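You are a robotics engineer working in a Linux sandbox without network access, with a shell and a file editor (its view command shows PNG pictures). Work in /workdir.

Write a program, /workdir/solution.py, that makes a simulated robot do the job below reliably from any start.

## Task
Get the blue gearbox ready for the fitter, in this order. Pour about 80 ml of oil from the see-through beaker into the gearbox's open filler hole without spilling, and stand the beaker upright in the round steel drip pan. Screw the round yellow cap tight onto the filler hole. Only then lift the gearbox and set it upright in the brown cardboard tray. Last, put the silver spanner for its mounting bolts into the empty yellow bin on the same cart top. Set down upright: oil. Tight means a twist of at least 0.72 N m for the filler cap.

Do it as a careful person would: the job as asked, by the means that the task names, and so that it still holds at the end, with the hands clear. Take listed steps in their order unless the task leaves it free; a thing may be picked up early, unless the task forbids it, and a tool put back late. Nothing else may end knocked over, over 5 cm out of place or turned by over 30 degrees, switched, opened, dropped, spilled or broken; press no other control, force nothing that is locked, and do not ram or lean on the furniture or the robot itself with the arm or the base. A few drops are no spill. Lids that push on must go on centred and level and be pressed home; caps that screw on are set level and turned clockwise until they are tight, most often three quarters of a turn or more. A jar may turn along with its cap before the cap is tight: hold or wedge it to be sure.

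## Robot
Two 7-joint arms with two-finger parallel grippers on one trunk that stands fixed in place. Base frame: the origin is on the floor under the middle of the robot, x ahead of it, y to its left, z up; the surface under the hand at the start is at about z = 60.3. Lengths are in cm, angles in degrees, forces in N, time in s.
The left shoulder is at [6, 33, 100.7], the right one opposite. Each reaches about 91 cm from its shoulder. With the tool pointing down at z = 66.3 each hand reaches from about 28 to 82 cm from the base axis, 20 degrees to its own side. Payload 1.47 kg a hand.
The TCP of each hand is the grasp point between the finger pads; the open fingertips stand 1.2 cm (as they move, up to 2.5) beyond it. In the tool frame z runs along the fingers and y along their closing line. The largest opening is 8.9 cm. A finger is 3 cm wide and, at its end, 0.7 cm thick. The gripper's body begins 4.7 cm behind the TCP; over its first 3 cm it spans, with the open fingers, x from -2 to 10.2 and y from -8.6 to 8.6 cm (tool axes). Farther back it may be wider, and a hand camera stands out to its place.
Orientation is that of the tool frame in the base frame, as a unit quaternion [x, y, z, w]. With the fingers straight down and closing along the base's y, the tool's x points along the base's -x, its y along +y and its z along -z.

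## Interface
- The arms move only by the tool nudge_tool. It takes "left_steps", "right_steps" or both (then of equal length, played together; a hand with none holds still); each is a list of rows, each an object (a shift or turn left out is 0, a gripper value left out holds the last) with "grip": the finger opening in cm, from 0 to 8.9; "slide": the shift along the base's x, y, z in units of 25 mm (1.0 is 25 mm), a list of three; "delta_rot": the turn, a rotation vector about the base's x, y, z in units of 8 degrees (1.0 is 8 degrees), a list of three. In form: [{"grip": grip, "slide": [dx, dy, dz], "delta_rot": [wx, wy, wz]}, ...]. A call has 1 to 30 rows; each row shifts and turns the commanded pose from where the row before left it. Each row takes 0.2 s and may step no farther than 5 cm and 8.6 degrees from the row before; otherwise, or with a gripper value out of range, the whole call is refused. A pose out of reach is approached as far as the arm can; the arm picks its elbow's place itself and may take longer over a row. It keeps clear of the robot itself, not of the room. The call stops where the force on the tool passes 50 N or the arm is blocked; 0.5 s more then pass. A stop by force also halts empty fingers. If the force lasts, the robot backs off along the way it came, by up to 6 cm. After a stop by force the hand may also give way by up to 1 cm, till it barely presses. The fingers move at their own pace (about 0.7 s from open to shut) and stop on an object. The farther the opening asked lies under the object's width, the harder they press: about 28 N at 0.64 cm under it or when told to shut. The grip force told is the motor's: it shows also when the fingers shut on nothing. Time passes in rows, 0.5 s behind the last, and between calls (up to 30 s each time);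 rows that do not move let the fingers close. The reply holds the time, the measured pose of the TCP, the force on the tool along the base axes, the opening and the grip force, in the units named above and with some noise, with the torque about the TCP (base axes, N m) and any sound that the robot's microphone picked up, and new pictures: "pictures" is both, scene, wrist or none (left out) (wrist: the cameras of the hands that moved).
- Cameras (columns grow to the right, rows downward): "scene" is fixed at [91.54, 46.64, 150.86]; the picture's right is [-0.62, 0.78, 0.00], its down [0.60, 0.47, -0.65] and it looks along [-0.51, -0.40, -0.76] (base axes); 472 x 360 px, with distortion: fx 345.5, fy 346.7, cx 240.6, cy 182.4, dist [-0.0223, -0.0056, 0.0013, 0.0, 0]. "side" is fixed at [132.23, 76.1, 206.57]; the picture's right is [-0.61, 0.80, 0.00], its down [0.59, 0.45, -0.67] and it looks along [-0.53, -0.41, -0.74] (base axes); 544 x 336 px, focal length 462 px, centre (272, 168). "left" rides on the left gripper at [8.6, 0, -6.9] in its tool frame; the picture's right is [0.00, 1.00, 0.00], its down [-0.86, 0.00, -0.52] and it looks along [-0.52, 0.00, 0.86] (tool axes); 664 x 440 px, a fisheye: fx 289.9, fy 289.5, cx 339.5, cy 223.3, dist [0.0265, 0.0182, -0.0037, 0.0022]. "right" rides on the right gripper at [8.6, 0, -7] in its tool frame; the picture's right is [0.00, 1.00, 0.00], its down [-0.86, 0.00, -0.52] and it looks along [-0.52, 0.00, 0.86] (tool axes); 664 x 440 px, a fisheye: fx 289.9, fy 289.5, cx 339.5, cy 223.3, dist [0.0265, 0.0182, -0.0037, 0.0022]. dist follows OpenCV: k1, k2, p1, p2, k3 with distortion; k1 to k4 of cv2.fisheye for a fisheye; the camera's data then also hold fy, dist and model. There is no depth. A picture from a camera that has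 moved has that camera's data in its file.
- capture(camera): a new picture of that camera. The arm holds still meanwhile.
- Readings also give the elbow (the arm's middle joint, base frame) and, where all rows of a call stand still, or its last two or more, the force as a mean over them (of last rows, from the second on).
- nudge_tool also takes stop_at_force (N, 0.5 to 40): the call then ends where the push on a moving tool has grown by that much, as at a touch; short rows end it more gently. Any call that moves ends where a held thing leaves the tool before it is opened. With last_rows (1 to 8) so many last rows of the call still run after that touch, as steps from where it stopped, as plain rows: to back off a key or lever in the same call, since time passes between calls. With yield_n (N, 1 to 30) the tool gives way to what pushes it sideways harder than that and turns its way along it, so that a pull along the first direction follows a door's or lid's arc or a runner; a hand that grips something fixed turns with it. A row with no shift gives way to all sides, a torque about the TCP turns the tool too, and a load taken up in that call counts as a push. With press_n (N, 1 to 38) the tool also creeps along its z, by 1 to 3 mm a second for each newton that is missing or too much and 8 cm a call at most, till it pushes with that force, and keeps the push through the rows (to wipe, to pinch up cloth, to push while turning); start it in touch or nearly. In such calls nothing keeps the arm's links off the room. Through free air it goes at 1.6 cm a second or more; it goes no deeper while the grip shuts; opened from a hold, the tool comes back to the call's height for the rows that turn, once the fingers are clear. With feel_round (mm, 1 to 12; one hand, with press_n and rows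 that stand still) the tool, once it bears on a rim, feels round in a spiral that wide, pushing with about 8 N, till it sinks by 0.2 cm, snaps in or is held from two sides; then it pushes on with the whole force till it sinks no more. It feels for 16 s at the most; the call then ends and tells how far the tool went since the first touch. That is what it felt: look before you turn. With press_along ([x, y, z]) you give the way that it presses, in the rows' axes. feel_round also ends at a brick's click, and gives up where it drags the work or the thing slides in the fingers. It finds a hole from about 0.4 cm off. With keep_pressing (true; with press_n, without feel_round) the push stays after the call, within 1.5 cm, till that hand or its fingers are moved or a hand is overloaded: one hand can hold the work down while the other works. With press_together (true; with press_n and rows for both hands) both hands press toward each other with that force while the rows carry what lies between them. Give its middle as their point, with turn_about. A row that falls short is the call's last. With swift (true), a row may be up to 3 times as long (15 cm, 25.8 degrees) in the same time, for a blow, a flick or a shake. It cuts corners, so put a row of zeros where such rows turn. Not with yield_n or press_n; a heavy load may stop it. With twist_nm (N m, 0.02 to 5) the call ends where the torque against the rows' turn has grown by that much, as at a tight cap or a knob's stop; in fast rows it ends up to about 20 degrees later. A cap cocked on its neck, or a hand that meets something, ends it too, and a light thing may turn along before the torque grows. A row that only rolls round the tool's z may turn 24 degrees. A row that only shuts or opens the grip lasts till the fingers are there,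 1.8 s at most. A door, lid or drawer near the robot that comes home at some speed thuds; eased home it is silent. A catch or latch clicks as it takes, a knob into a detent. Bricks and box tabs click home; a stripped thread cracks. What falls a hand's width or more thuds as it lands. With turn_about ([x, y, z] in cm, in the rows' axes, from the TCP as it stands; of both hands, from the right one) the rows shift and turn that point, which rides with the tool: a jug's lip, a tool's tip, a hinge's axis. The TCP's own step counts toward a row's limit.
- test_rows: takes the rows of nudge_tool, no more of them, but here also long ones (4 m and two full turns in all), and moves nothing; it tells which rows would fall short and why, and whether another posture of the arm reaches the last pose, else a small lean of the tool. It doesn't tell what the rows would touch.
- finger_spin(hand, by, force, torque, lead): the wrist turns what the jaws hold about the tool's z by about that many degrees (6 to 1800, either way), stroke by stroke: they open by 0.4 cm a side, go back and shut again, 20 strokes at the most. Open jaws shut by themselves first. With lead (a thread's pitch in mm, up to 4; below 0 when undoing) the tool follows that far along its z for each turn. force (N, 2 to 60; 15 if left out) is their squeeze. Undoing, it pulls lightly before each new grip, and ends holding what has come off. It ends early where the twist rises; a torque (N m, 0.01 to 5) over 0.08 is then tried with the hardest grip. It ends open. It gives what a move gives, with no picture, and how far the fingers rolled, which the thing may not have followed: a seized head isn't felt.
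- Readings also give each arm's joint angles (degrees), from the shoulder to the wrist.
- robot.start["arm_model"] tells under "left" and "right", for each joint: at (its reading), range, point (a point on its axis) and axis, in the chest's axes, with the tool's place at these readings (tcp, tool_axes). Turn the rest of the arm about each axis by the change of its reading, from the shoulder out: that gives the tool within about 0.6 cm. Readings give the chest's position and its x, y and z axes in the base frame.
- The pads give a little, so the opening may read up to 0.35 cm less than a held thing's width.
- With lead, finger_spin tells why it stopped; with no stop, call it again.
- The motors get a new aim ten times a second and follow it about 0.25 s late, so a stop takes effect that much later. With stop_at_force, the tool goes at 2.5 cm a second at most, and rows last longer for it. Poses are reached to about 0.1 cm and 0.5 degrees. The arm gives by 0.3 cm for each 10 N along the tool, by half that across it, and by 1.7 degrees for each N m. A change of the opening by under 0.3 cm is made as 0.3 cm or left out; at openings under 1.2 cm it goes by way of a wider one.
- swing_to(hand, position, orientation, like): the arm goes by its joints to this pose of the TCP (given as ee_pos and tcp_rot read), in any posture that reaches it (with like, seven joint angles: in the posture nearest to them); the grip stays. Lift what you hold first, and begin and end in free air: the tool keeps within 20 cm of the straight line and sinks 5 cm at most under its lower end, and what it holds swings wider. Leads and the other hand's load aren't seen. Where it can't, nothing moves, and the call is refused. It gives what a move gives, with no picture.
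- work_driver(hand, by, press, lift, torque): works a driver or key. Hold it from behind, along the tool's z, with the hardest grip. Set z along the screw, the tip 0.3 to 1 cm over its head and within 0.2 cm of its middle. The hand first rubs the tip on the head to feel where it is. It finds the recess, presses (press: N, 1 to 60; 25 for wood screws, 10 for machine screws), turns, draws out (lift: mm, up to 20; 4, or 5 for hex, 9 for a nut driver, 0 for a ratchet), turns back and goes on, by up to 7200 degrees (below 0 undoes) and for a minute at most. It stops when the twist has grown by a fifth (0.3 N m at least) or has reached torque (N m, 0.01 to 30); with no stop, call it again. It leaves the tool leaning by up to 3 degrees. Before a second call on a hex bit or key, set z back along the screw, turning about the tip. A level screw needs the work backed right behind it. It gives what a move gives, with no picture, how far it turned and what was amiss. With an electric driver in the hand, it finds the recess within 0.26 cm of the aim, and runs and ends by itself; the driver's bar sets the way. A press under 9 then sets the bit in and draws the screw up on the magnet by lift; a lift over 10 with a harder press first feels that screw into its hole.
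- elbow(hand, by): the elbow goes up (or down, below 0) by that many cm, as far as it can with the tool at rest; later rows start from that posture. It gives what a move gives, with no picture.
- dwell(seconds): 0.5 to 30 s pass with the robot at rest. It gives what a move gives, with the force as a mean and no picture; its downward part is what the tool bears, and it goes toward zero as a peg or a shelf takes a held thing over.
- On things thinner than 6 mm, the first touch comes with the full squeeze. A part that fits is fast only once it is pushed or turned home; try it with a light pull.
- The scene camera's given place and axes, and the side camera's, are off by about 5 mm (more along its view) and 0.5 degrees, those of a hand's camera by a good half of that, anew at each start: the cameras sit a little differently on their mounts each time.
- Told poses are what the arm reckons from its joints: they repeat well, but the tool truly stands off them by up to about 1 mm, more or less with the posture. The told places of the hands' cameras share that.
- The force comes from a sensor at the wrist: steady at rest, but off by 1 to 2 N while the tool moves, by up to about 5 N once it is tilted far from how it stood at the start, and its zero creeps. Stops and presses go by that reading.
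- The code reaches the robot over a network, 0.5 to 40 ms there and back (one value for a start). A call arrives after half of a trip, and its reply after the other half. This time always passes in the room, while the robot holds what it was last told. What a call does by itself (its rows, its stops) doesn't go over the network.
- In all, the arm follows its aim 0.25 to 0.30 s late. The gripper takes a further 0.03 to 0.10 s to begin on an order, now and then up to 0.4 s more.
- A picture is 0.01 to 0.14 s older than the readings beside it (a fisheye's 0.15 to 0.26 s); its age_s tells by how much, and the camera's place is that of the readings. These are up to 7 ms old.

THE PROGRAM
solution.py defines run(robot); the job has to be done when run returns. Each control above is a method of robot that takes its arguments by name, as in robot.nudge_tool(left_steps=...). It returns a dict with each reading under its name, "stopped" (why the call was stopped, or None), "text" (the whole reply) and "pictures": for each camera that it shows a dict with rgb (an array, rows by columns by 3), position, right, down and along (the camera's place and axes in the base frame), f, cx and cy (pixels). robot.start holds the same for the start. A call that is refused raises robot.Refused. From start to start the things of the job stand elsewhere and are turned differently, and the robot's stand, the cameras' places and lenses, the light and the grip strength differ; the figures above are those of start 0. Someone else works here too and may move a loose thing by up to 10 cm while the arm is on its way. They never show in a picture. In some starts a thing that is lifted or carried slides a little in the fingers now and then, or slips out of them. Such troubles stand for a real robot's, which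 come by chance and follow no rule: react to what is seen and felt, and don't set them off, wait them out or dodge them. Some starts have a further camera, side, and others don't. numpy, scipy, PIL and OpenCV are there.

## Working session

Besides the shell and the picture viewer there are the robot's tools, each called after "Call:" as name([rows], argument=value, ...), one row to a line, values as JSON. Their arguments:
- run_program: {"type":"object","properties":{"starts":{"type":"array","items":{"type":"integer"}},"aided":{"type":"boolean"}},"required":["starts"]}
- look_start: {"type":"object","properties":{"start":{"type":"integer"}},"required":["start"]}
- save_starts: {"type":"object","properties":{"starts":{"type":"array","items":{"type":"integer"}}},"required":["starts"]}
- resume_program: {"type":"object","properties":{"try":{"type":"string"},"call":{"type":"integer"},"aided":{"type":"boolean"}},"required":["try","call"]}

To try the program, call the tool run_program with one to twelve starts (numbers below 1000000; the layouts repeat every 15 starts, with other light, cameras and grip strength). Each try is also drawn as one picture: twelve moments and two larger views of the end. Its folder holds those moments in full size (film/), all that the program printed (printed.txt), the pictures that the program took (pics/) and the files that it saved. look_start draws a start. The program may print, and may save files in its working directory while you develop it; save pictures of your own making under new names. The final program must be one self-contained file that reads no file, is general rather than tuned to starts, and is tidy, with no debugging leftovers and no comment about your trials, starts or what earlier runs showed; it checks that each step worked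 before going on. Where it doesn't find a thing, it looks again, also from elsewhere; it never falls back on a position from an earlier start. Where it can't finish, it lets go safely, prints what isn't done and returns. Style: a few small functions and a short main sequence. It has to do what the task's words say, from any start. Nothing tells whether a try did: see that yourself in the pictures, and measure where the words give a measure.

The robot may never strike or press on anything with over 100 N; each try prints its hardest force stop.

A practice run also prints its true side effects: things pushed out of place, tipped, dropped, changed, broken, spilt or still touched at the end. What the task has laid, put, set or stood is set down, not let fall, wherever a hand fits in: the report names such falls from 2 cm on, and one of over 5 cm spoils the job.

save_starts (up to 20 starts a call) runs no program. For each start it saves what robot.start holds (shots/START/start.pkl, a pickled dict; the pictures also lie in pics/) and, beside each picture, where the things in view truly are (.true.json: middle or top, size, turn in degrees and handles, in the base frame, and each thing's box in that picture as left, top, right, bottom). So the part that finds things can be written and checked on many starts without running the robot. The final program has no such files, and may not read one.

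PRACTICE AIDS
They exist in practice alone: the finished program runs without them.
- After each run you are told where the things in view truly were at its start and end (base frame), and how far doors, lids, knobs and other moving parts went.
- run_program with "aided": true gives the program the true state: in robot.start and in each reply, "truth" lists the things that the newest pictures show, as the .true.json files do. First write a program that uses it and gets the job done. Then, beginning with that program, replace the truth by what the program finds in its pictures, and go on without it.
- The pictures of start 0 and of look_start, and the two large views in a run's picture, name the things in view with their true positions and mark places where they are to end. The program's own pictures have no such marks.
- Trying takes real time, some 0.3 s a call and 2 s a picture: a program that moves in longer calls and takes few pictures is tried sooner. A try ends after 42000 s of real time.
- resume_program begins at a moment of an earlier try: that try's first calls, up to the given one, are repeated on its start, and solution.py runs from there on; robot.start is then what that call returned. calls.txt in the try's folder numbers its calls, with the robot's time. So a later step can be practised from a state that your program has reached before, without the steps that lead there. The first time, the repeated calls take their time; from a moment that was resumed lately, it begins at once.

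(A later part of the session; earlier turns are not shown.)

View /workdir/runs/018_start10/film.png

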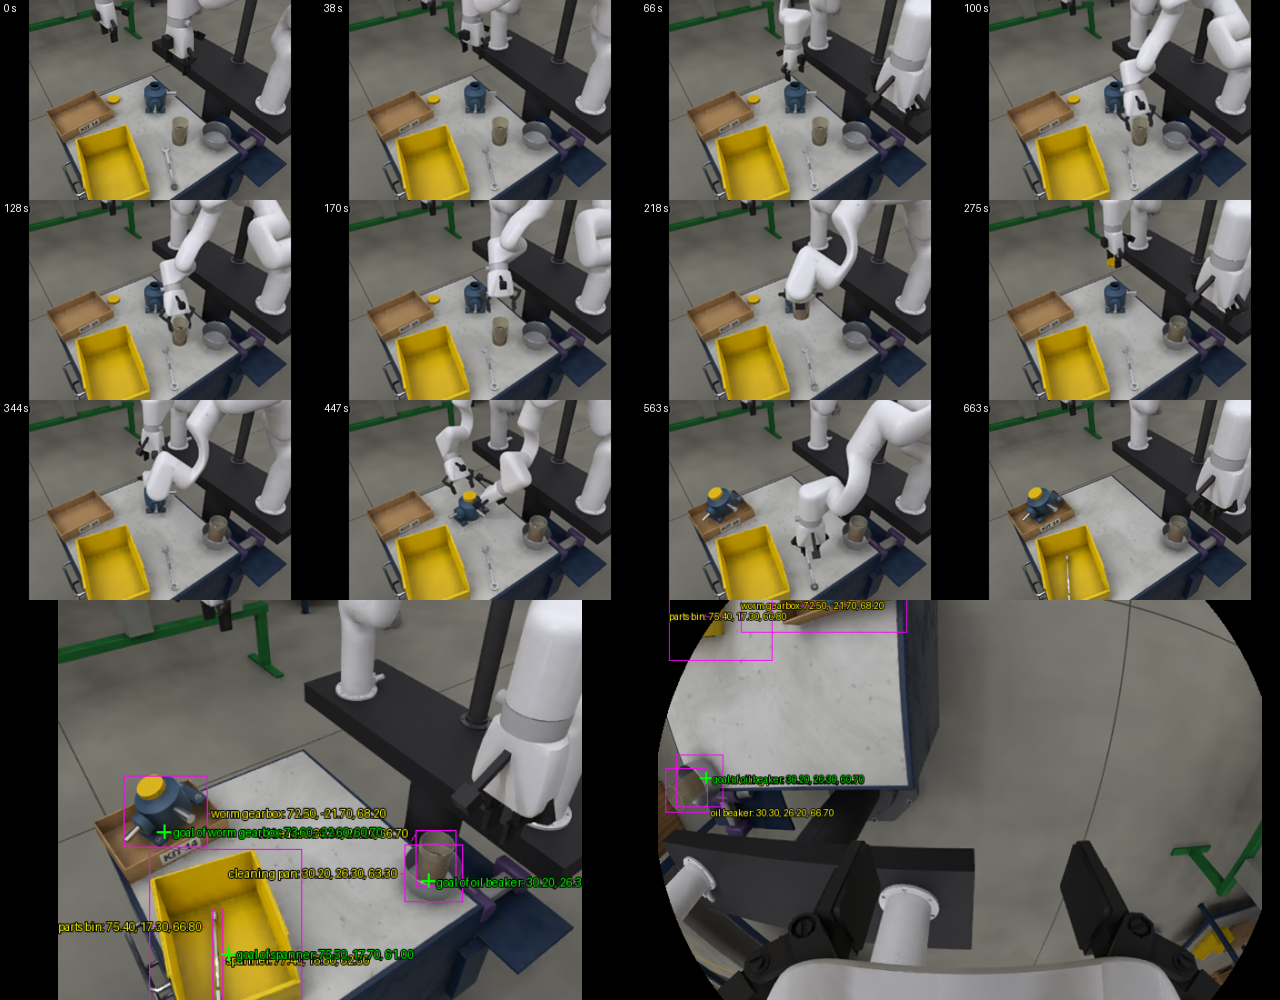

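```bash
cd /workdir; ls; ls src dev; wc -l src/*; cat build.py; cat src/a_head.py src/c_room.py
```

```text
build.py
dev
mont.py
pics
runs
shots
solution.py
src
start0
v
dev:
base.py
base2.py
c1.py
cam.py
capviews.pkl
carry.pkl
data.py
e1.py
e2.py
e3.py
e4.py
e5.py
e6.py
e7.py
ed.py
fix0.npy
geo.py
ik.py
lib.py
log.py
m1.py
m2.py
m3.py
m4.py
mounts.pkl
oilviews.pkl
p1.py
p2.py
show.py
show2.py
t_bad.py
t_bk.py
t_cal.py
t_cap.py
t_cap2.py
t_delta.py
t_dim.py
t_err.py
t_err2.py
t_ik.py
t_oil.py
t_oil2.py
t_oil3.py
t_plan.py
t_rim.py
t_share.py
t_sq.py
t_survey.py
t_swivel.py
t_tau.py
truths.pkl
x1.py
x2.py
x3.py
x4.py

src:
a_head.py
b_vision.py
c_room.py
d_robot.py
e_look.py
f_oil.py
g_cap.py
h_carry.py
i_spanner.py
j_main.py
  103 src/a_head.py
  195 src/b_vision.py
   54 src/c_room.py
  185 src/d_robot.py
   88 src/e_look.py
  156 src/f_oil.py
  114 src/g_cap.py
  188 src/h_carry.py
   34 src/i_spanner.py
   43 src/j_main.py
 1160 total
import sys,glob
s=''.join(open(f).read() for f in sorted(glob.glob('/workdir/src/*.py')))
for f in sys.argv[1:]:
    s+='\n\n'+(open('/workdir/dev/'+f).read() if f.endswith('.py') else f+'\n')
open('/workdir/solution.py','w').write(s)
"""Fill, cap and pack a gearbox, then put its spanner away.

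Lengths are in cm, angles in degrees, forces in N. A thing's place is (x, y, yaw); a hand's pose is
(x, y, z, yaw, tilt, roll). Things are found by their outlines in the hand cameras' pictures.
"""
import cv2
import numpy as np
from scipy.ndimage import gaussian_filter, map_coordinates
from scipy.optimize import brentq, least_squares
from scipy.spatial.distance import cdist
from scipy.spatial.transform import Rotation

TABLE = 60.3
FLOOR = 0.4                  # of the pan, the tray and the bin, above the table
NECK_TOP, CAP_TOP = TABLE + 11.76, TABLE + 12.2
HOLE_RADIUS, BODY_RADIUS, CAP_RADIUS = 2.33, 5.57, 3.15
BEAKER_HEIGHT, RIM_RADIUS = 12.0, 3.565
OPEN = 8.9
CRUISE = TABLE + 26          # hands travel at this height
FLAT = 35                    # a hand that tilts by more may come into line with the forearm
GENTLE = 0.5                 # the pace with a load


class Failed(Exception):
    """A step did not work."""


def require(condition, complaint):
    if not condition:
        raise Failed(complaint)


# ---------------------------------------------------------------- geometry

def stack(*columns):
    return np.stack(np.broadcast_arrays(*columns), -1).astype(float)


def grid(*axes):
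    """All combinations of the axes' values, as one flat array per axis."""
    return [a.ravel() for a in np.meshgrid(*axes, indexing="ij")]


def wrap(angle):
    return (angle + 180) % 360 - 180


def ramp(value, low, high):
    return np.clip((value - low) / (high - low), 0, 1)


def frame(yaw, tilt=0.0, roll=0.0):
    """Tool axes: camera side facing `yaw`, fingers leaning that way by `tilt`, then rolled about that way."""
    angles = stack(yaw, roll, np.negative(tilt))
    matrices = Rotation.from_euler("ZXY", angles.reshape(-1, 3), degrees=True).as_matrix() * [1, -1, -1]
    return matrices.reshape(angles.shape + (3,))


def axes(pose):
    return frame(pose[..., 3], pose[..., 4], pose[..., 5])


def turn(yaw):
    return frame(yaw) * [1, -1, -1]


def ahead(yaw, distance, z=0.0):
    return stack(distance * np.cos(np.radians(yaw)), distance * np.sin(np.radians(yaw)), z)


def at(place, z):
    return stack(place[..., 0], place[..., 1], z)


def aim(point, yaw, tilt=0.0, roll=0.0, offset=(0, 0, 0)):
    """The hand pose that brings the tool-frame point `offset` to `point`."""
    position = point - (frame(yaw, tilt, roll) @ np.array(offset, float)[..., None])[..., 0]
    return stack(*np.moveaxis(position, -1, 0), yaw, tilt, roll)


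def shifted(pose, by):
    return pose + stack(*np.moveaxis(np.array(by, float), -1, 0), 0, 0, 0)


def raised(pose, height):
    return shifted(pose, stack(0, 0, height))


def cruising(pose):
    return raised(pose, np.maximum(CRUISE - pose[..., 2], 0))


def beside(pose, place, lift=0.0):
    """A hand pose given in a thing's own axes, in the base frame."""
    position = (turn(place[..., 2]) @ pose[..., :3, None])[..., 0] + at(place, lift)
    return aim(position, pose[..., 3] + place[..., 2], pose[..., 4], pose[..., 5])


def carried(shape, pose):
    """Tool-frame points in the base frame."""
    return pose[..., None, :3] + shape @ np.swapaxes(axes(pose), -1, -2)




# ---------------------------------------------------------------- room to move

# upright solids: (x, y, half length, half width, rounding, height)
HOUSING = [(0, 0, 0, 0, BODY_RADIUS, 8.4), (0, 0, 0, 0, 4.4, 9.4), (0, 0, 0, 0, CAP_RADIUS, 12.3)]
FEET_AND_BOSS = [(0, 0, 8.4, 5, 0, 1.7), (7, 0, 1.3, 2.8, 0, 8.3)]
SHAFTS = [(10, 0, 2.6, 0.65, 0, 6.2), (0, 8, 1, 3, 0, 6.7)]
SOLIDS = {"gearbox": HOUSING + FEET_AND_BOSS + SHAFTS, "capped gearbox": HOUSING + FEET_AND_BOSS + SHAFTS,
          "cap": [(0, 0, 0, 0, CAP_RADIUS, 1.6)], "beaker": [(0, 0, 0, 0, RIM_RADIUS, BEAKER_HEIGHT)],
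          "pan": [(0, 0, 0, 0, 6.2, 6)], "tray": [(0, 0, 13, 10, 0, 4.9)], "bin": [(0, 0, 13.6, 10, 0, 13)],
          "spanner": [(0, 0, 10.4, 1.5, 0, 0.8)]}
ROBOT_BEAM = [(0, 0, 16, 50, 0, 14)]
WALL = 0.7


def fingertip(width):
    """How far the fingers reach beyond the grasp point at this opening."""
    return 2.46 - 0.105 * (width / 2 - 0.95) ** 2


def hand_shape(width):
    """Tool-frame points on the outside of a hand with this opening."""
    finger = [(0, fingertip(width)), (0.7, fingertip(width)), (1.5, 0.3), (0, -1), (1.5, -1.5), (2.5, -3),
              (3.5, -5), (4.3, -6.5), (4.3, -8)]
    half = [(x, width / 2 + y, z) for x in (-1.5, 0, 1.5) for y, z in finger]
    half += [(x, y, z) for x in (-2, 2.5) for y in (2, 5.4) for z in (-4.7, -8, -12, -16)]
    half += [(x, 1.4, z) for x in (6, 10.5) for z in (-6.3, -9.5)] + [(-5.8, 2.5, z) for z in (-8, -12)]
    half += [(x, y, z) for x, y in ((5, 0), (0, 5), (-5, 0)) for z in (-20, -26)]
    return np.concatenate([half, np.array(half) * [1, -1, 1]])


def clearance(points, solids, place=np.zeros(3), within=False):
    """The least distance of each set of points from a thing's solids or, `within` it, from its wall."""
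    x, y, z = np.moveaxis((points - at(place, TABLE)) @ turn(place[2]), -1, 0)

    def beyond(a, b):
        return np.hypot(np.maximum(a, 0), np.maximum(b, 0)) + np.minimum(np.maximum(a, b), 0)

    gaps = []
    for centre_x, centre_y, half_x, half_y, rounding, height in solids:
        level = beyond(abs(x - centre_x) - half_x, abs(y - centre_y) - half_y) - rounding
        gaps.append(beyond(-level - WALL if within else level, z - height).min(-1))
    return np.min(gaps, 0)


def tight(margin):
    """The cost of a margin: it grows beyond any use as the margin vanishes."""
    return 1 / np.maximum(margin, 1e-3)


def cheapest(cost, what):
    require(cost.min() < 20, f"there is no room to {what}")
    return np.unravel_index(cost.argmin(), cost.shape)
```

```bash
cd /workdir; cat src/d_robot.py src/e_look.py
```

```text
# ---------------------------------------------------------------- the robot

def effort(paths):
    """The rows that it takes, at full pace, to get to each point along paths that are played together."""
    steps = np.diff(paths, axis=1)
    rows = np.maximum(np.linalg.norm(steps[..., :3], axis=-1) / 3, np.linalg.norm(steps[..., 3:], axis=-1) / 5)
    return np.r_[0, np.cumsum(rows.max(0) + 1e-6)]


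def rows_along(poses):
    turns = Rotation.from_matrix(axes(poses[1:]) @ np.swapaxes(axes(poses[:-1]), -1, -2)).as_rotvec(degrees=True)
    return [{"slide": (slide / 2.5).tolist(), "delta_rot": (spin / 8).tolist()}
            for slide, spin in zip(np.diff(poses[:, :3], axis=0), turns)]


class Arm:
    """One arm with its gripper and camera."""

    def __init__(self, cell, name, side):
        self.cell, self.name, self.side = cell, name, side
        self.shoulder = np.array(cell.reply["chest position"]) + [6, 33 * side, 0]
        self.parked = aim(np.array([42, 45 * side, 100]), 0)
        self.mount = np.zeros(6)
        self.taken_from = None       # where the hand took up what it holds

    def read(self, key):
        return np.array(self.cell.reply[f"{self.name}_{key}"], float)

    def bearing(self, pose):
        return np.degrees(np.arctan2(pose[..., 1] - self.shoulder[1], pose[..., 0] - self.shoulder[0]))

    def unwound(self, pose):
        """The same pose, with its yaw within the wrist's range."""
        return aim(pose[:3], self.bearing(pose) + self.twist(pose), *pose[4:])

    @property
    def pose(self):
        upright = Rotation.from_quat(self.read("tcp_rot")).as_matrix() * [1, -1, -1]
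        yaw, roll, dip = Rotation.from_matrix(upright).as_euler("ZXY", degrees=True)
        return self.unwound(np.r_[self.read("ee_pos"), yaw, -dip, roll])

    def spare_reach(self, poses):
        x, y, z = np.moveaxis(((self.shoulder - poses[..., :3])[..., None, :] @ axes(poses))[..., 0, :], -1, 0)
        return 64.9 - np.hypot(z + 24.7, np.hypot(x, y) - 7.6)

    def twist(self, poses):
        """How far the hand faces to the left of the arm's own direction."""
        return wrap(poses[..., 3] - self.bearing(poses))

    def strain(self, poses):
        """The cost of poses for which the arm is nearly stretched, folded or wound up, or its wrist straight."""
        spare = np.array([self.spare_reach(poses), self.spare_reach(cruising(poses))])
        twist = abs(self.twist(poses))
        return (2 * tight(spare.min(0) - 0.5) + 2 * tight(46 - spare.max(0)) + 15 * tight(160 - twist)
                + 15 * tight(np.maximum(twist - 7, 4 * (FLAT - poses[..., 4]))))

    def crosses(self, start, end):
        """Whether a flat hand would pass the arm's own direction, where the wrist can flip over."""
        return (self.twist(start) * self.twist(end) < 0) & (np.minimum(start[..., 4], end[..., 4]) > FLAT)

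    def path_to(self, pose):
        """The straight way to a pose, bent where it would pass too far from the shoulder or too near."""
        path = np.linspace(self.pose, self.unwound(pose), 40)
        spare = self.spare_reach(path)
        allowed = np.clip(spare, min(3, spare[0], spare[-1]), max(42, spare[0], spare[-1]))
        return shifted(path, ahead(self.bearing(path), spare - allowed))

    def go(self, pose, pace=1.0):
        self.cell.go({self: pose}, pace)

    def rise(self, pace=1.0):
        if self.pose[2] < CRUISE - 0.5:
            self.go(cruising(self.pose), pace)

    def travel(self, pose, pace=1.0):
        """Go to above a pose, over everything that stands on the cart."""
        self.rise(pace)
        if self.crosses(self.pose, pose):
            bearing = -15 * self.side
            self.go(aim(self.shoulder + ahead(bearing, 55, 3), bearing, self.pose[4]), pace)
        self.go(cruising(pose), pace)

    def swing(self, pose):
        """Take up a pose in the arm's plain posture, with an empty hand."""
        self.rise()
        posture = [-self.side * float(self.bearing(pose)), 10, 0, 110, 0, 55, self.side * float(self.twist(pose))]
        try:
            self.cell.call("swing_to", hand=self.name, position=pose[:3].tolist(), like=posture,
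                           orientation=Rotation.from_matrix(axes(pose)).as_quat().tolist())
        except Failed:
            self.go(pose)

    def park(self):
        if np.linalg.norm(self.pose - self.parked) > 3:
            self.swing(self.parked)

    def grip(self, width):
        if abs(self.read("gripper_width") - width) > 0.2:
            self.cell.call("nudge_tool", **{f"{self.name}_steps": [{"grip": float(width)}]})

    def holds(self, width):
        return abs(self.read("gripper_width") - width) < 0.5 and self.read("grasp_force") > 8

    def touch_down(self, depth, force=3):
        """Sink slowly by up to `depth`; tells whether the hand or its load has touched something."""
        return self.cell.play({self: self.path_to(raised(self.pose, -depth))}, 0.05, stop_at_force=force)

    def take_up(self, width, pace=1.0):
        """Close the fingers on a thing of this width and lift it."""
        self.grip(0)
        require(self.holds(width), "the fingers have not closed on the thing")
        self.taken_from = self.pose
        self.go(raised(self.pose, 2), 0.2)
        self.rise(pace)
        require(self.holds(width), "the thing has slipped out")

    def set_down(self, pose, opening, clear, force=3):
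        """Lower the load to a pose, feeling the way from the height `clear` on; let go of it and rise."""
        self.go(raised(pose, clear), GENTLE)
        self.cell.go({self: raised(pose, 1)}, 0.2, stop_at_force=force + 2)
        require(self.touch_down(2.5, force), "there is nothing to set the load on")
        self.grip(opening)
        self.taken_from = None
        self.go(raised(self.pose, 5), 0.3)
        self.rise()

    def let_go(self):
        """Put back what the hand has taken up, and open it."""
        width = self.read("gripper_width")
        if self.taken_from is not None and width > 0.5 and self.holds(width):
            self.travel(self.taken_from, GENTLE)
            self.set_down(self.taken_from, min(width + 2.5, OPEN), clear=8)
        self.taken_from = None
        self.grip(min(width + 2.5, OPEN))

    def look(self):
        self.cell.call("dwell", seconds=0.5)
        return View(self.cell.robot.capture(camera=self.name)["pictures"][self.name], self.mount)


class Cell:
    """The robot and what it knows of the things on the cart."""

    def __init__(self, robot):
        self.robot, self.reply = robot, robot.start
        self.arms = self.left, self.right = Arm(self, "left", 1), Arm(self, "right", -1)
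        self.places = dict.fromkeys(name for name in LOOKS if name != "capped gearbox")
        self.oil_at_start = None

    def call(self, tool, **arguments):
        try:
            self.reply = getattr(self.robot, tool)(**arguments)
        except self.robot.Refused as refusal:
            raise Failed(f"{tool} was refused: {refusal}") from None

    def play(self, paths, pace, **options):
        """Move hands along their paths together, easing in and out; tells whether the motion was stopped."""
        rows = effort(np.array(list(paths.values()))) / pace
        calls = int(np.ceil(rows[-1] / 30))
        t = np.linspace(0, 1, int(np.ceil(rows[-1] / calls)) + 1)
        for i in range(calls):
            marks = (i + t * t * (3 - 2 * t)) / calls * rows[-1]
            steps = {f"{arm.name}_steps": rows_along(stack(*(np.interp(marks, rows, column) for column in path.T)))
                     for arm, path in paths.items()}
            self.call("nudge_tool", **steps, **options)
            if self.reply["stopped"]:
                return True
        return False

    def follow(self, paths, pace=1.0, **options):
        require(not self.play(paths, pace, **options), f"a move was stopped: {self.reply['stopped']}")
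        for arm, path in paths.items():
            miss = arm.pose - path[-1]
            require(np.linalg.norm(miss[:3]) < 0.8 and abs(wrap(miss[3:])).max() < 3,
                    f"the {arm.name} arm fell short of its aim")

    def go(self, poses, pace=1.0, **options):
        self.follow({arm: arm.path_to(pose) for arm, pose in poses.items()}, pace, **options)

    def room(self, points, skip=(), within=None):
        """The least distance of each set of points from the things on the cart and from the robot's beam."""
        return np.min([clearance(points, SOLIDS[name], place, name == within) for name, place in self.places.items()
                       if place is not None and name not in skip] + [clearance(points, ROBOT_BEAM)], 0)


# ---------------------------------------------------------------- finding things

CART = (20, -38), (92, 50)
SURE = {"gearbox": 1.3, "capped gearbox": 1.3, "cap": 1.8, "beaker": 1.1, "pan": 1.05, "tray": 1.6, "bin": 1.65,
        "spanner": 1.5}
VIEWPOINTS = np.array([[(47, 27, 95, 0, 0, 0), (47, -19, 95, 0, 0, 0)],
                       [(64, 22, 92, 0, 28, 0), (64, -14, 92, 0, 28, 0)],
                       [(42, 30, 87, -70, 10, 0), (42, -22, 87, 70, 10, 0)],
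                       [(62, 30, 87, -70, 10, 0), (62, -14, 87, 70, 10, 0)]], float)


def survey(cell, needed):
    """Find the things on the cart, from further viewpoints as long as a needed one is missing."""
    for arm, pose in zip(cell.arms, VIEWPOINTS[0]):
        arm.swing(pose)
    views, missing = [arm.look() for arm in cell.arms], set(cell.places)
    for poses in VIEWPOINTS[1:]:
        cell.go(dict(zip(cell.arms, poses)))
        views += [arm.look() for arm in cell.arms]
        for name in list(missing):
            place, sureness = find(views, name, *CART)
            if sureness > SURE[name]:
                cell.places[name] = place
                missing.remove(name)
        if missing.isdisjoint(needed):
            break
    cell.go({arm: arm.parked for arm in cell.arms})
    require(missing.isdisjoint(needed), "not found: " + ", ".join(missing.intersection(needed)))


def relocate(cell, name, views, lift=0.0):
    """Find a thing anew around its last place; tells whether it has moved."""
    last = cell.places[name]
    place, sureness = find(views, name, last[:2] - 12, last[:2] + 12, lift)
    require(sureness > 0.8 * SURE[name], f"the {name} is out of sight")
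    cell.places[name] = place
    return np.hypot(*(place - last)[:2]) > 1.5 or abs(wrap(place[2] - last[2])) > 6


def in_place(cell, name, views, lift=0.0):
    """Whether a thing shows where it is expected; if so, its place is made exact."""
    place, share = refine(views, name, cell.places[name], lift)
    if share < 0.22 or np.hypot(*(place - cell.places[name])[:2]) > 1:
        return False
    cell.places[name] = place
    return True


def approach(cell, name, plan, heights=(10, 5, 0), pace=1.0):
    """Lower hands to the poses that plan(cell) gives in a thing's own axes, starting afresh if it has moved."""
    for _ in range(4):
        poses = plan(cell)
        for arm, pose in poses.items():
            arm.travel(beside(pose, cell.places[name]), pace)
        if relocate(cell, name, [arm.look() for arm in poses]):
            continue
        for height in heights:
            paths = {arm: arm.path_to(beside(pose, cell.places[name], height)) for arm, pose in poses.items()}
            if cell.play(paths, 0.25, stop_at_force=5) or not in_place(cell, name, [arm.look() for arm in poses]):
                break
        else:
            cell.go({arm: beside(pose, cell.places[name], heights[-1]) for arm, pose in poses.items()}, 0.1)
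            return poses
    raise Failed(f"the hands do not get to the {name}")


def calibrate_cameras(cell):
    """Measure how each camera sits on its hand, from views of the gearbox from all sides."""
    def model(values):
        return np.concatenate([HOLE, SHOULDER]) + [at(values, 0), np.zeros(3)], values[2:]

    for arm in cell.arms:
        views = []
        for yaw, height, *offset in ((-110, 18, 0, 0), (-110, 6, 0, 0), (-10, 6, -5, 4), (70, 6, 0, 0),
                                     (110, 18, -5, -5)):
            hole = at(cell.places["gearbox"], NECK_TOP)
            bearing = arm.bearing(hole)
            arm.go(aim(hole + turn(bearing) @ [*offset, height], bearing + yaw))
            views.append(arm.look())
            if len(views) == 1:
                relocate(cell, "gearbox", views)
        arm.park()
        values, shares = fit_outline(views, model, [*cell.places["gearbox"][:2], *np.zeros(6)],
                                     [1, 1, 0.3, 0.3, 0.5, 0.3, 0.3, 0.3], (18, 12, 8, 5, 3, 2))
        require(shares.min() > 0.6, f"the {arm.name} camera's views of the gearbox do not agree")
        arm.mount = values[2:]
```

```bash
cd /workdir; cat src/g_cap.py src/h_carry.py src/i_spanner.py src/j_main.py
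```

```text
# ---------------------------------------------------------------- the cap

CAP_WIDTH, TIGHT = 6.35, 0.9         # cm, N m
CAP_GRIP = 0.7                       # the grasp point above the cap's top
CAP_TRAVEL = 0.4                     # from lying on the neck to tight
STROKE = 280                         # the most that the hand turns clockwise with one grip


def plan_from_above(cell, name, z, stroke=0):
    """The best pose of the right hand, pointing down, over a thing's middle, with room for a clockwise stroke."""
    grasps = aim(np.array([0, 0, z]), np.arange(0, 360, 10)[:, None] - np.linspace(0, stroke, 25))
    poses = beside(grasps, cell.places[name])
    cost = tight(cell.room(carried(hand_shape(OPEN), poses), skip=[name])) + cell.right.strain(poses)
    return {cell.right: grasps[cheapest(cost.max(1), f"reach the {name}")][0]}


def find_held_cap(arm):
    """The middle of the held cap's top, in the tool frame."""
    def model(offset):
        return ring(CAP_RADIUS, 0, count=60) + [carried(offset[None], arm.pose)[0], np.zeros(3)], None

    offset, shares = fit_outline([arm.look()], model, [0, 0, CAP_GRIP], 0.5, (16, 10, 6, 3, 2))
    require(arm.holds(CAP_WIDTH) and shares[0] > 0.6, "the cap does not sit right in the hand")
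    return offset


def set_cap_on(cell):
    """Set the cap level on the filler neck; gives the pose from which to turn it."""
    arm = cell.right
    approach(cell, "cap", lambda c: plan_from_above(c, "cap", TABLE + 1.5 + CAP_GRIP))
    arm.take_up(CAP_WIDTH)
    grasp = approach(cell, "gearbox", lambda c: plan_from_above(c, "gearbox", CAP_TOP + CAP_GRIP, STROKE), (10, 6, 3.4))
    start = beside(grasp[arm], cell.places["gearbox"])
    seat = aim(at(start, CAP_TOP + CAP_TRAVEL), start[3], offset=find_held_cap(arm))
    arm.go(raised(seat, 1.5), 0.2)
    require(arm.touch_down(2.2), "the cap does not meet the neck")
    if arm.pose[2] - seat[2] > 0.35:
        cell.call("nudge_tool", right_steps=[{}] * 5, press_n=8, feel_round=4)
    require(arm.holds(CAP_WIDTH) and abs(arm.pose[2] - seat[2]) < 0.35, "the cap does not sit on the neck")
    arm.grip(8)
    arm.taken_from = None
    cell.places["capped gearbox"] = cell.places.pop("gearbox")
    del cell.places["cap"]
    return start


def fit_cap(cell):
    """Set the cap on the filler neck and run it down the thread until it begins to bite."""
    arm = cell.right
    arm.grip(OPEN)
    if "cap" in cell.places:
        start = set_cap_on(cell)
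    else:
        approach(cell, "capped gearbox", lambda c: plan_from_above(c, "capped gearbox", CAP_TOP + CAP_GRIP, STROKE))
        start = arm.pose
    for _ in range(4):
        arm.go(start, 1.1)
        arm.grip(0)
        require(arm.holds(CAP_WIDTH), "the hand has missed the cap")
        stroke = np.linspace(start, start - [0, 0, 0, STROKE, 0, 0])
        bites = cell.play({arm: stroke}, 1, press_n=10, twist_nm=0.25)
        arm.grip(8)
        if bites:
            arm.rise()
            return relocate(cell, "capped gearbox", [arm.look()])
    raise Failed("the cap does not catch the thread")


def plan_tightening(cell):
    """Poses in the gearbox's axes: of one hand on a shaft, then of the other on the cap."""
    shaft, tilt, roll = grid([0, 90], [30, 45, 55, 65], [-30, -15, 0, 15, 30])
    holds = aim(ahead(shaft, np.where(shaft, 9.4, 11.3), TABLE + 5.6), shaft + 180, tilt, roll, (0, 0, 1.2))
    turns = aim(np.array([0, 0, CAP_TOP + CAP_GRIP]), np.arange(0, 360, 10)[:, None] - [0, 20, 40])
    place = cell.places["capped gearbox"]
    hold_poses, turn_poses = beside(holds, place), beside(turns, place)
    hold_points, turn_points = carried(hand_shape(5), hold_poses), carried(hand_shape(8), turn_poses)
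    room = np.minimum(cell.room(hold_points, skip=["capped gearbox"]), 3 * clearance(hold_points, HOUSING + FEET_AND_BOSS, place))
    apart = np.array([[cdist(a, b.reshape(-1, 3)).min() for b in turn_points] for a in hold_points])
    wrists = hold_poses[:, :3] - 25 * axes(hold_poses)[..., 2]
    cost = np.array([(tight(room) + holder.strain(hold_poses) + abs(roll) / 100
                      + 8 * tight(15 + holder.side * (wrists[:, 1] - place[1])))[:, None]
                     + 2 * tight(apart - 2) + turner.strain(turn_poses).max(1)
                     for holder, turner in (cell.arms, cell.arms[::-1])])
    holder, hold, turning = cheapest(cost, "hold the gearbox")
    plan = {cell.arms[holder]: holds[hold], cell.arms[1 - holder]: turns[turning, 0]}
    for arm, width in zip(plan, (5, 8)):
        arm.grip(width)
    return plan


def tighten_cap(cell):
    """Hold the gearbox by a shaft and turn the cap until it is tight."""
    holder, turner = approach(cell, "capped gearbox", plan_tightening)
    holder.grip(0)
    require(0.8 < holder.read("gripper_width") < 2.8, "the hand has missed the shaft")
    start, twist = turner.pose, 0
    for _ in range(10):
        zero = turner.read("torque")[2]
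        turner.grip(0)
        require(turner.holds(CAP_WIDTH), "the hand has missed the cap")
        while twist < TIGHT and start[3] - turner.pose[3] < 40:
            step = 1 if twist > 0.3 else 2.5
            cell.call("nudge_tool", **{f"{turner.name}_steps": [{"delta_rot": [0, 0, -step / 8]}, {}, {}]})
            twist = turner.read("torque")[2] - zero
        turner.grip(8)
        if twist >= TIGHT:
            break
        turner.go(start)
    holder.grip(5)
    for arm in (turner, holder):
        arm.rise()
    require(twist >= TIGHT, "the cap does not get tight")


# ---------------------------------------------------------------- the gearbox

WEIGHT, SQUEEZE = 21.5, 19           # N: too heavy for one hand, so two carry it squeezed between them
STAND_OFF = 0.9                      # of the fingertips from the housing, on the way down
LEAN_BACK = 12
OVER_WALL = 7.5                      # the lift that clears the tray's wall
FOOTPRINT = np.concatenate([oblong(TABLE, 8.4, 5, 1.5)[:, 0], ring(BODY_RADIUS, TABLE)[:, 0],
                            stack([10.5, 12.2, 0, 0], [0, 0, 8, 10.4], TABLE + 4.7)])


def squeezing(arm, side):
    """The pose, in the gearbox's axes, from which both open fingertips close in on the housing from that side.

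    The hand leans back toward the robot to spare the shoulder. On the heavy side, at the boss, it bears higher,
    which evens out the load.
    """
    spread = OPEN / 2 * np.cos(np.radians(LEAN_BACK))
    height = TABLE + 6.2 + 0.55 * np.cos(np.radians(side - 15))
    tips = ahead(side, np.sqrt(BODY_RADIUS ** 2 - spread ** 2) + STAND_OFF, height)
    return aim(tips, side + 180, 45, LEAN_BACK * arm.side, (1.5, 0, fingertip(OPEN)))


def squeeze_costs(cell, place, within=None):
    """The sides from which a hand misses boss and shafts, and the cost of each pair of them (left, right)."""
    def cost(arm):
        poses = beside(squeezing(arm, sides), place, FLOOR if within else 0)
        room = cell.room(carried(hand_shape(OPEN), poses), skip=["capped gearbox"], within=within)
        return (0.5 * tight(room + 0.3) + arm.strain(poses) + 6 * tight(arm.spare_reach(poses) - 0.5)
                + 8 * tight(60 - abs(wrap(poses[:, 3] + 90 * arm.side))))

    sides = np.r_[-9:10:3, 88:113:3, 160:275:3]
    return sides, cost(cell.left)[:, None] + cost(cell.right) + 10 * tight(58 - abs(wrap(sides[:, None] - sides + 180)))


def footprints(places):
    return FOOTPRINT @ np.swapaxes(turn(places[..., 2]), -1, -2) + at(places, 0)[..., None, :]


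def tray_room(cell, places):
    """The least distance of the gearbox from the tray's walls, seen from above."""
    return clearance(footprints(places) * [1, 1, 0], SOLIDS["tray"], cell.places["tray"], within=True)


def plan_goal(cell, yaw):
    """The gearbox's place in the tray at this yaw, and the cost of each squeeze there."""
    goals = stack(*grid(np.arange(-5, 5, 0.2), np.arange(-5, 5, 0.2)), yaw) + at(cell.places["tray"], 0)
    room = tray_room(cell, goals)
    best = (np.minimum(room, 1.2) - np.hypot(*goals[:, :2].T) / 20).argmax()
    return goals[best], squeeze_costs(cell, goals[best], "tray")[1] + 0.5 * tight(room[best] - 0.2)


def plan_squeeze(cell):
    """Both hands' poses, in the gearbox's axes, from which it can be carried into the tray as it stands."""
    here = cell.places["capped gearbox"]
    sides, cost = squeeze_costs(cell, here, "tray" if tray_room(cell, here) > -2 else None)
    pair = cheapest(cost + plan_goal(cell, here[2])[1], "carry the gearbox")
    return {arm: squeezing(arm, sides[index]) for arm, index in zip(cell.arms, pair)}


def slide_path(here, spot):
    """The places that the gearbox passes when it is slid to a spot and then turned there."""
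    return np.concatenate([np.linspace(here, at(spot, here[2]), 12), np.linspace(at(spot, here[2]), spot, 36)])


def plan_slide(cell):
    """The spot and yaw, reached by turning clockwise, from which the gearbox is best carried; None if it is there."""
    here, tray = cell.places["capped gearbox"], cell.places["tray"]
    plans = [((squeeze_costs(cell, here)[1] + plan_goal(cell, here[2])[1]).min() - 2.5, None)]
    for yaw in here[2] - (here[2] - tray[2] - np.array([-11, 0, 11, 169, 180, 191])) % 360:
        into = plan_goal(cell, yaw)[1]
        for way, aside in zip(*grid(np.arange(0, 0.51, 0.1), [-8, -4, 0, 4, 8])):
            spot = at(here + way * (tray - here) + [0, aside, 0], yaw)
            room = cell.room(footprints(slide_path(here, spot)[3:]), skip=["capped gearbox"]).min()
            cost = 2 * tight(room - 0.3) + np.hypot(*(spot - here)[:2]) / 20 + (here[2] - yaw) / 250
            if cost < 20:
                plans.append((cost + (squeeze_costs(cell, spot)[1] + into).min(), spot))
    return plans[cheapest(np.array([cost for cost, _ in plans]), "line the gearbox up")[0]][1]


def slide_gearbox(cell, spot):
    """Slide and turn the gearbox on the cart by its cap. Turning clockwise cannot loosen that."""
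    arm, here = cell.right, cell.places["capped gearbox"]
    spot = at(spot, max(spot[2], here[2] - STROKE))
    arm.grip(OPEN)
    grasp = approach(cell, "capped gearbox",
                     lambda c: plan_from_above(c, "capped gearbox", CAP_TOP + CAP_GRIP, here[2] - spot[2]))[arm]
    if np.hypot(*(cell.places["capped gearbox"] - here)[:2]) < 1.5:
        arm.grip(0)
        require(arm.holds(CAP_WIDTH), "the hand has missed the cap")
        zero = arm.read("force")[2]
        for _ in range(8):
            if zero - arm.read("force")[2] < WEIGHT / 3:
                cell.play({arm: arm.path_to(raised(arm.pose, 0.1))}, 0.02)
        path = beside(grasp, slide_path(here, spot))
        cell.follow({arm: path + arm.pose - path[0]}, GENTLE)
        cell.places["capped gearbox"] = spot
        arm.grip(OPEN)
    arm.rise()
    relocate(cell, "capped gearbox", [arm.look()])
    arm.park()


class Squeeze:
    """The gearbox between the open fingertips of both hands."""

    def __init__(self, cell):
        for arm in cell.arms:
            arm.grip(OPEN)
        grasps = approach(cell, "capped gearbox", plan_squeeze)
        self.cell, self.start = cell, cell.places["capped gearbox"]
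        poses = {arm: beside(shifted(grasp, ahead(grasp[3], STAND_OFF)), self.start) for arm, grasp in grasps.items()}
        cell.go(poses, 0.1)
        self.unloaded = sum(arm.read("force")[2] for arm in cell.arms)
        self.press(SQUEEZE)
        self.hold = {arm: at(pose[:2] - self.start[:2], arm.pose[2]) for arm, pose in poses.items()}

    def press(self, force):
        rest = [{"slide": [0, 0, 0]}] * 10
        self.cell.call("nudge_tool", left_steps=rest, right_steps=rest, press_n=force, press_together=True)

    def load(self):
        return self.unloaded - sum(arm.read("force")[2] for arm in self.cell.arms)

    def move(self, place, lift, pace):
        """Move toward a place and lift, making good each arm's sag, so that the gearbox hangs level."""
        ways = {arm: at(place, lift) + hold - arm.pose[:3] for arm, hold in self.hold.items()}
        level = np.mean(list(ways.values()), 0)
        paths = {arm: np.linspace(arm.pose, shifted(arm.pose, at(level, way[2]))) for arm, way in ways.items()}
        return self.cell.play(paths, pace, press_n=SQUEEZE, press_together=True)

    def haul(self, place, lift, pace=0.3):
        require(not self.move(place, lift, pace), f"the carry was stopped: {self.cell.reply['stopped']}")
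        require(self.load() > WEIGHT / 2, "the hands do not bear the gearbox")

    def land(self, place, floor):
        self.haul(place, floor + 1.2)
        for _ in range(8):
            if self.load() > 3:
                self.move(place, floor - 0.4, 0.08)
        self.cell.places["capped gearbox"] = place
        self.press(3)

    def release(self):
        poses = {arm: shifted(arm.pose, ahead(arm.pose[3], -1.5)) for arm in self.cell.arms}
        for goal, pace in ((poses, 0.15), ({arm: cruising(pose) for arm, pose in poses.items()}, GENTLE)):
            for _ in range(4):
                if not self.cell.play({arm: arm.path_to(pose) for arm, pose in goal.items()}, pace):
                    break


def carry_gearbox(cell):
    """Lift the gearbox with both hands and set it in the tray, or else back where it stood."""
    squeeze = Squeeze(cell)
    start = squeeze.start
    try:
        goal = plan_goal(cell, start[2])[0]
        squeeze.haul(start, 2.5, 0.1)
        squeeze.haul(start, OVER_WALL)
        for place in np.linspace(start, goal, 4)[1:]:
            squeeze.haul(place, OVER_WALL, 0.4)
        require(in_place(cell, "tray", [arm.look() for arm in cell.arms]), "the tray has moved")
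        goal = plan_goal(cell, start[2])[0]
        squeeze.haul(goal, OVER_WALL - 1)
        squeeze.haul(goal, 4)
        squeeze.land(goal, FLOOR)
    except Failed:
        if min(np.hypot(*arm.read("force")[:2]) for arm in cell.arms) > SQUEEZE / 2:
            squeeze.move(cell.right.pose[:3] - squeeze.hold[cell.right], OVER_WALL, 0.3)
            squeeze.haul(start, OVER_WALL)
            squeeze.land(start, 0)
        raise
    finally:
        squeeze.release()


def pack_gearbox(cell):
    for _ in range(4):
        spot = None if tray_room(cell, cell.places["capped gearbox"]) > -2 else plan_slide(cell)
        if spot is None:
            break
        slide_gearbox(cell, spot)
    carry_gearbox(cell)
    views = [arm.look() for arm in cell.arms]
    relocate(cell, "capped gearbox", views, FLOOR)
    relocate(cell, "tray", views)
    require(tray_room(cell, cell.places["capped gearbox"]) > -0.5, "the gearbox is not well inside the tray")


# ---------------------------------------------------------------- the spanner

def plan_spanner(cell):
    """The left hand's pose in the spanner's axes, and its pose in the bin's axes for laying it down."""
    arm, best = cell.left, []
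    ends = stack(*grid([-10.4, 10.4], [-1.6, 1.6], [TABLE]))
    for flip, tilt in zip(*grid([0, 180], [0, 12])):
        corner = (-1.5 if tilt else 0, 0, fingertip(4))
        grasp = aim(np.array([0, 0, TABLE]), flip, tilt, 0, corner)
        x, y, yaw, roll = grid(np.arange(-4, 4.1), np.arange(-4, 4.1, 2), np.arange(0, 360, 15), [-24, -12, 0, 12, 24])
        drops = aim(stack(x, y, TABLE + FLOOR), yaw, tilt, roll, corner)
        pick, poses = beside(grasp, cell.places["spanner"]), beside(drops, cell.places["bin"])
        shape = np.concatenate([hand_shape(4), (ends - grasp[:3]) @ axes(grasp)])
        cost = (tight(cell.room(carried(hand_shape(4), pick), skip=["spanner"])) + arm.strain(pick) + tilt / 12
                + tight(cell.room(carried(shape, poses), skip=["spanner"], within="bin")) + arm.strain(poses)
                + abs(roll) / 40)
        best.append((cost.min(), grasp, drops[cost.argmin()]))
    return best[cheapest(np.array([plan[0] for plan in best]), "move the spanner")[0]][1:]


def stow_spanner(cell):
    arm = cell.left
    arm.grip(4)
    grasp = approach(cell, "spanner", lambda c: {arm: plan_spanner(c)[0]}, heights=(10, 4, 1))[arm]
    require(arm.touch_down(1.6), "the fingers do not meet the cart")
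    arm.go(raised(arm.pose, 0.2), 0.1)
    arm.take_up(1.1)
    drop = approach(cell, "bin", lambda c: {arm: plan_spanner(c)[1]}, heights=(16,))[arm]
    pose = beside(drop, cell.places["bin"])
    arm.set_down(pose, 3, clear=15, force=6)
    cell.places["spanner"] = np.r_[pose[:2], pose[3] - grasp[3]]
    relocate(cell, "spanner", [arm.look()], FLOOR)


# ---------------------------------------------------------------- the job

STEPS = [("set up the cameras", calibrate_cameras, ["gearbox", "beaker", "pan", "bin", "tray"]),
         ("pour the oil and stand the beaker in the pan", pour_oil, ["gearbox", "beaker", "pan"]),
         ("screw the cap on", fit_cap, ["gearbox", "cap", "capped gearbox"]),
         ("tighten the cap", tighten_cap, ["capped gearbox"]),
         ("set the gearbox in the tray", pack_gearbox, ["capped gearbox", "tray"]),
         ("put the spanner into the bin", stow_spanner, ["spanner", "bin"])]


def get_clear(cell):
    for action in (Arm.let_go, Arm.rise, Arm.park):
        for arm in cell.arms:
            try:
                action(arm)
            except Failed as failure:
                print(f"The {arm.name} hand cannot get clear: {failure}")


def attempt(cell, what, step, needed):
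    """Do a step; where it fails, get clear, look at everything afresh and try again."""
    for retry in range(4):
        try:
            if retry or any(cell.places.get(name, 0) is None for name in needed):
                survey(cell, needed)
            step(cell)
            return True
        except Failed as failure:
            print(f"Could not {what}: {failure}")
        finally:
            get_clear(cell)
    return False


def run(robot):
    cell = Cell(robot)
    for index, step in enumerate(STEPS):
        if not attempt(cell, *step):
            print("Not done:", "; ".join(what for what, _, _ in STEPS[index:]))
            return
    print("The job is done.")
```

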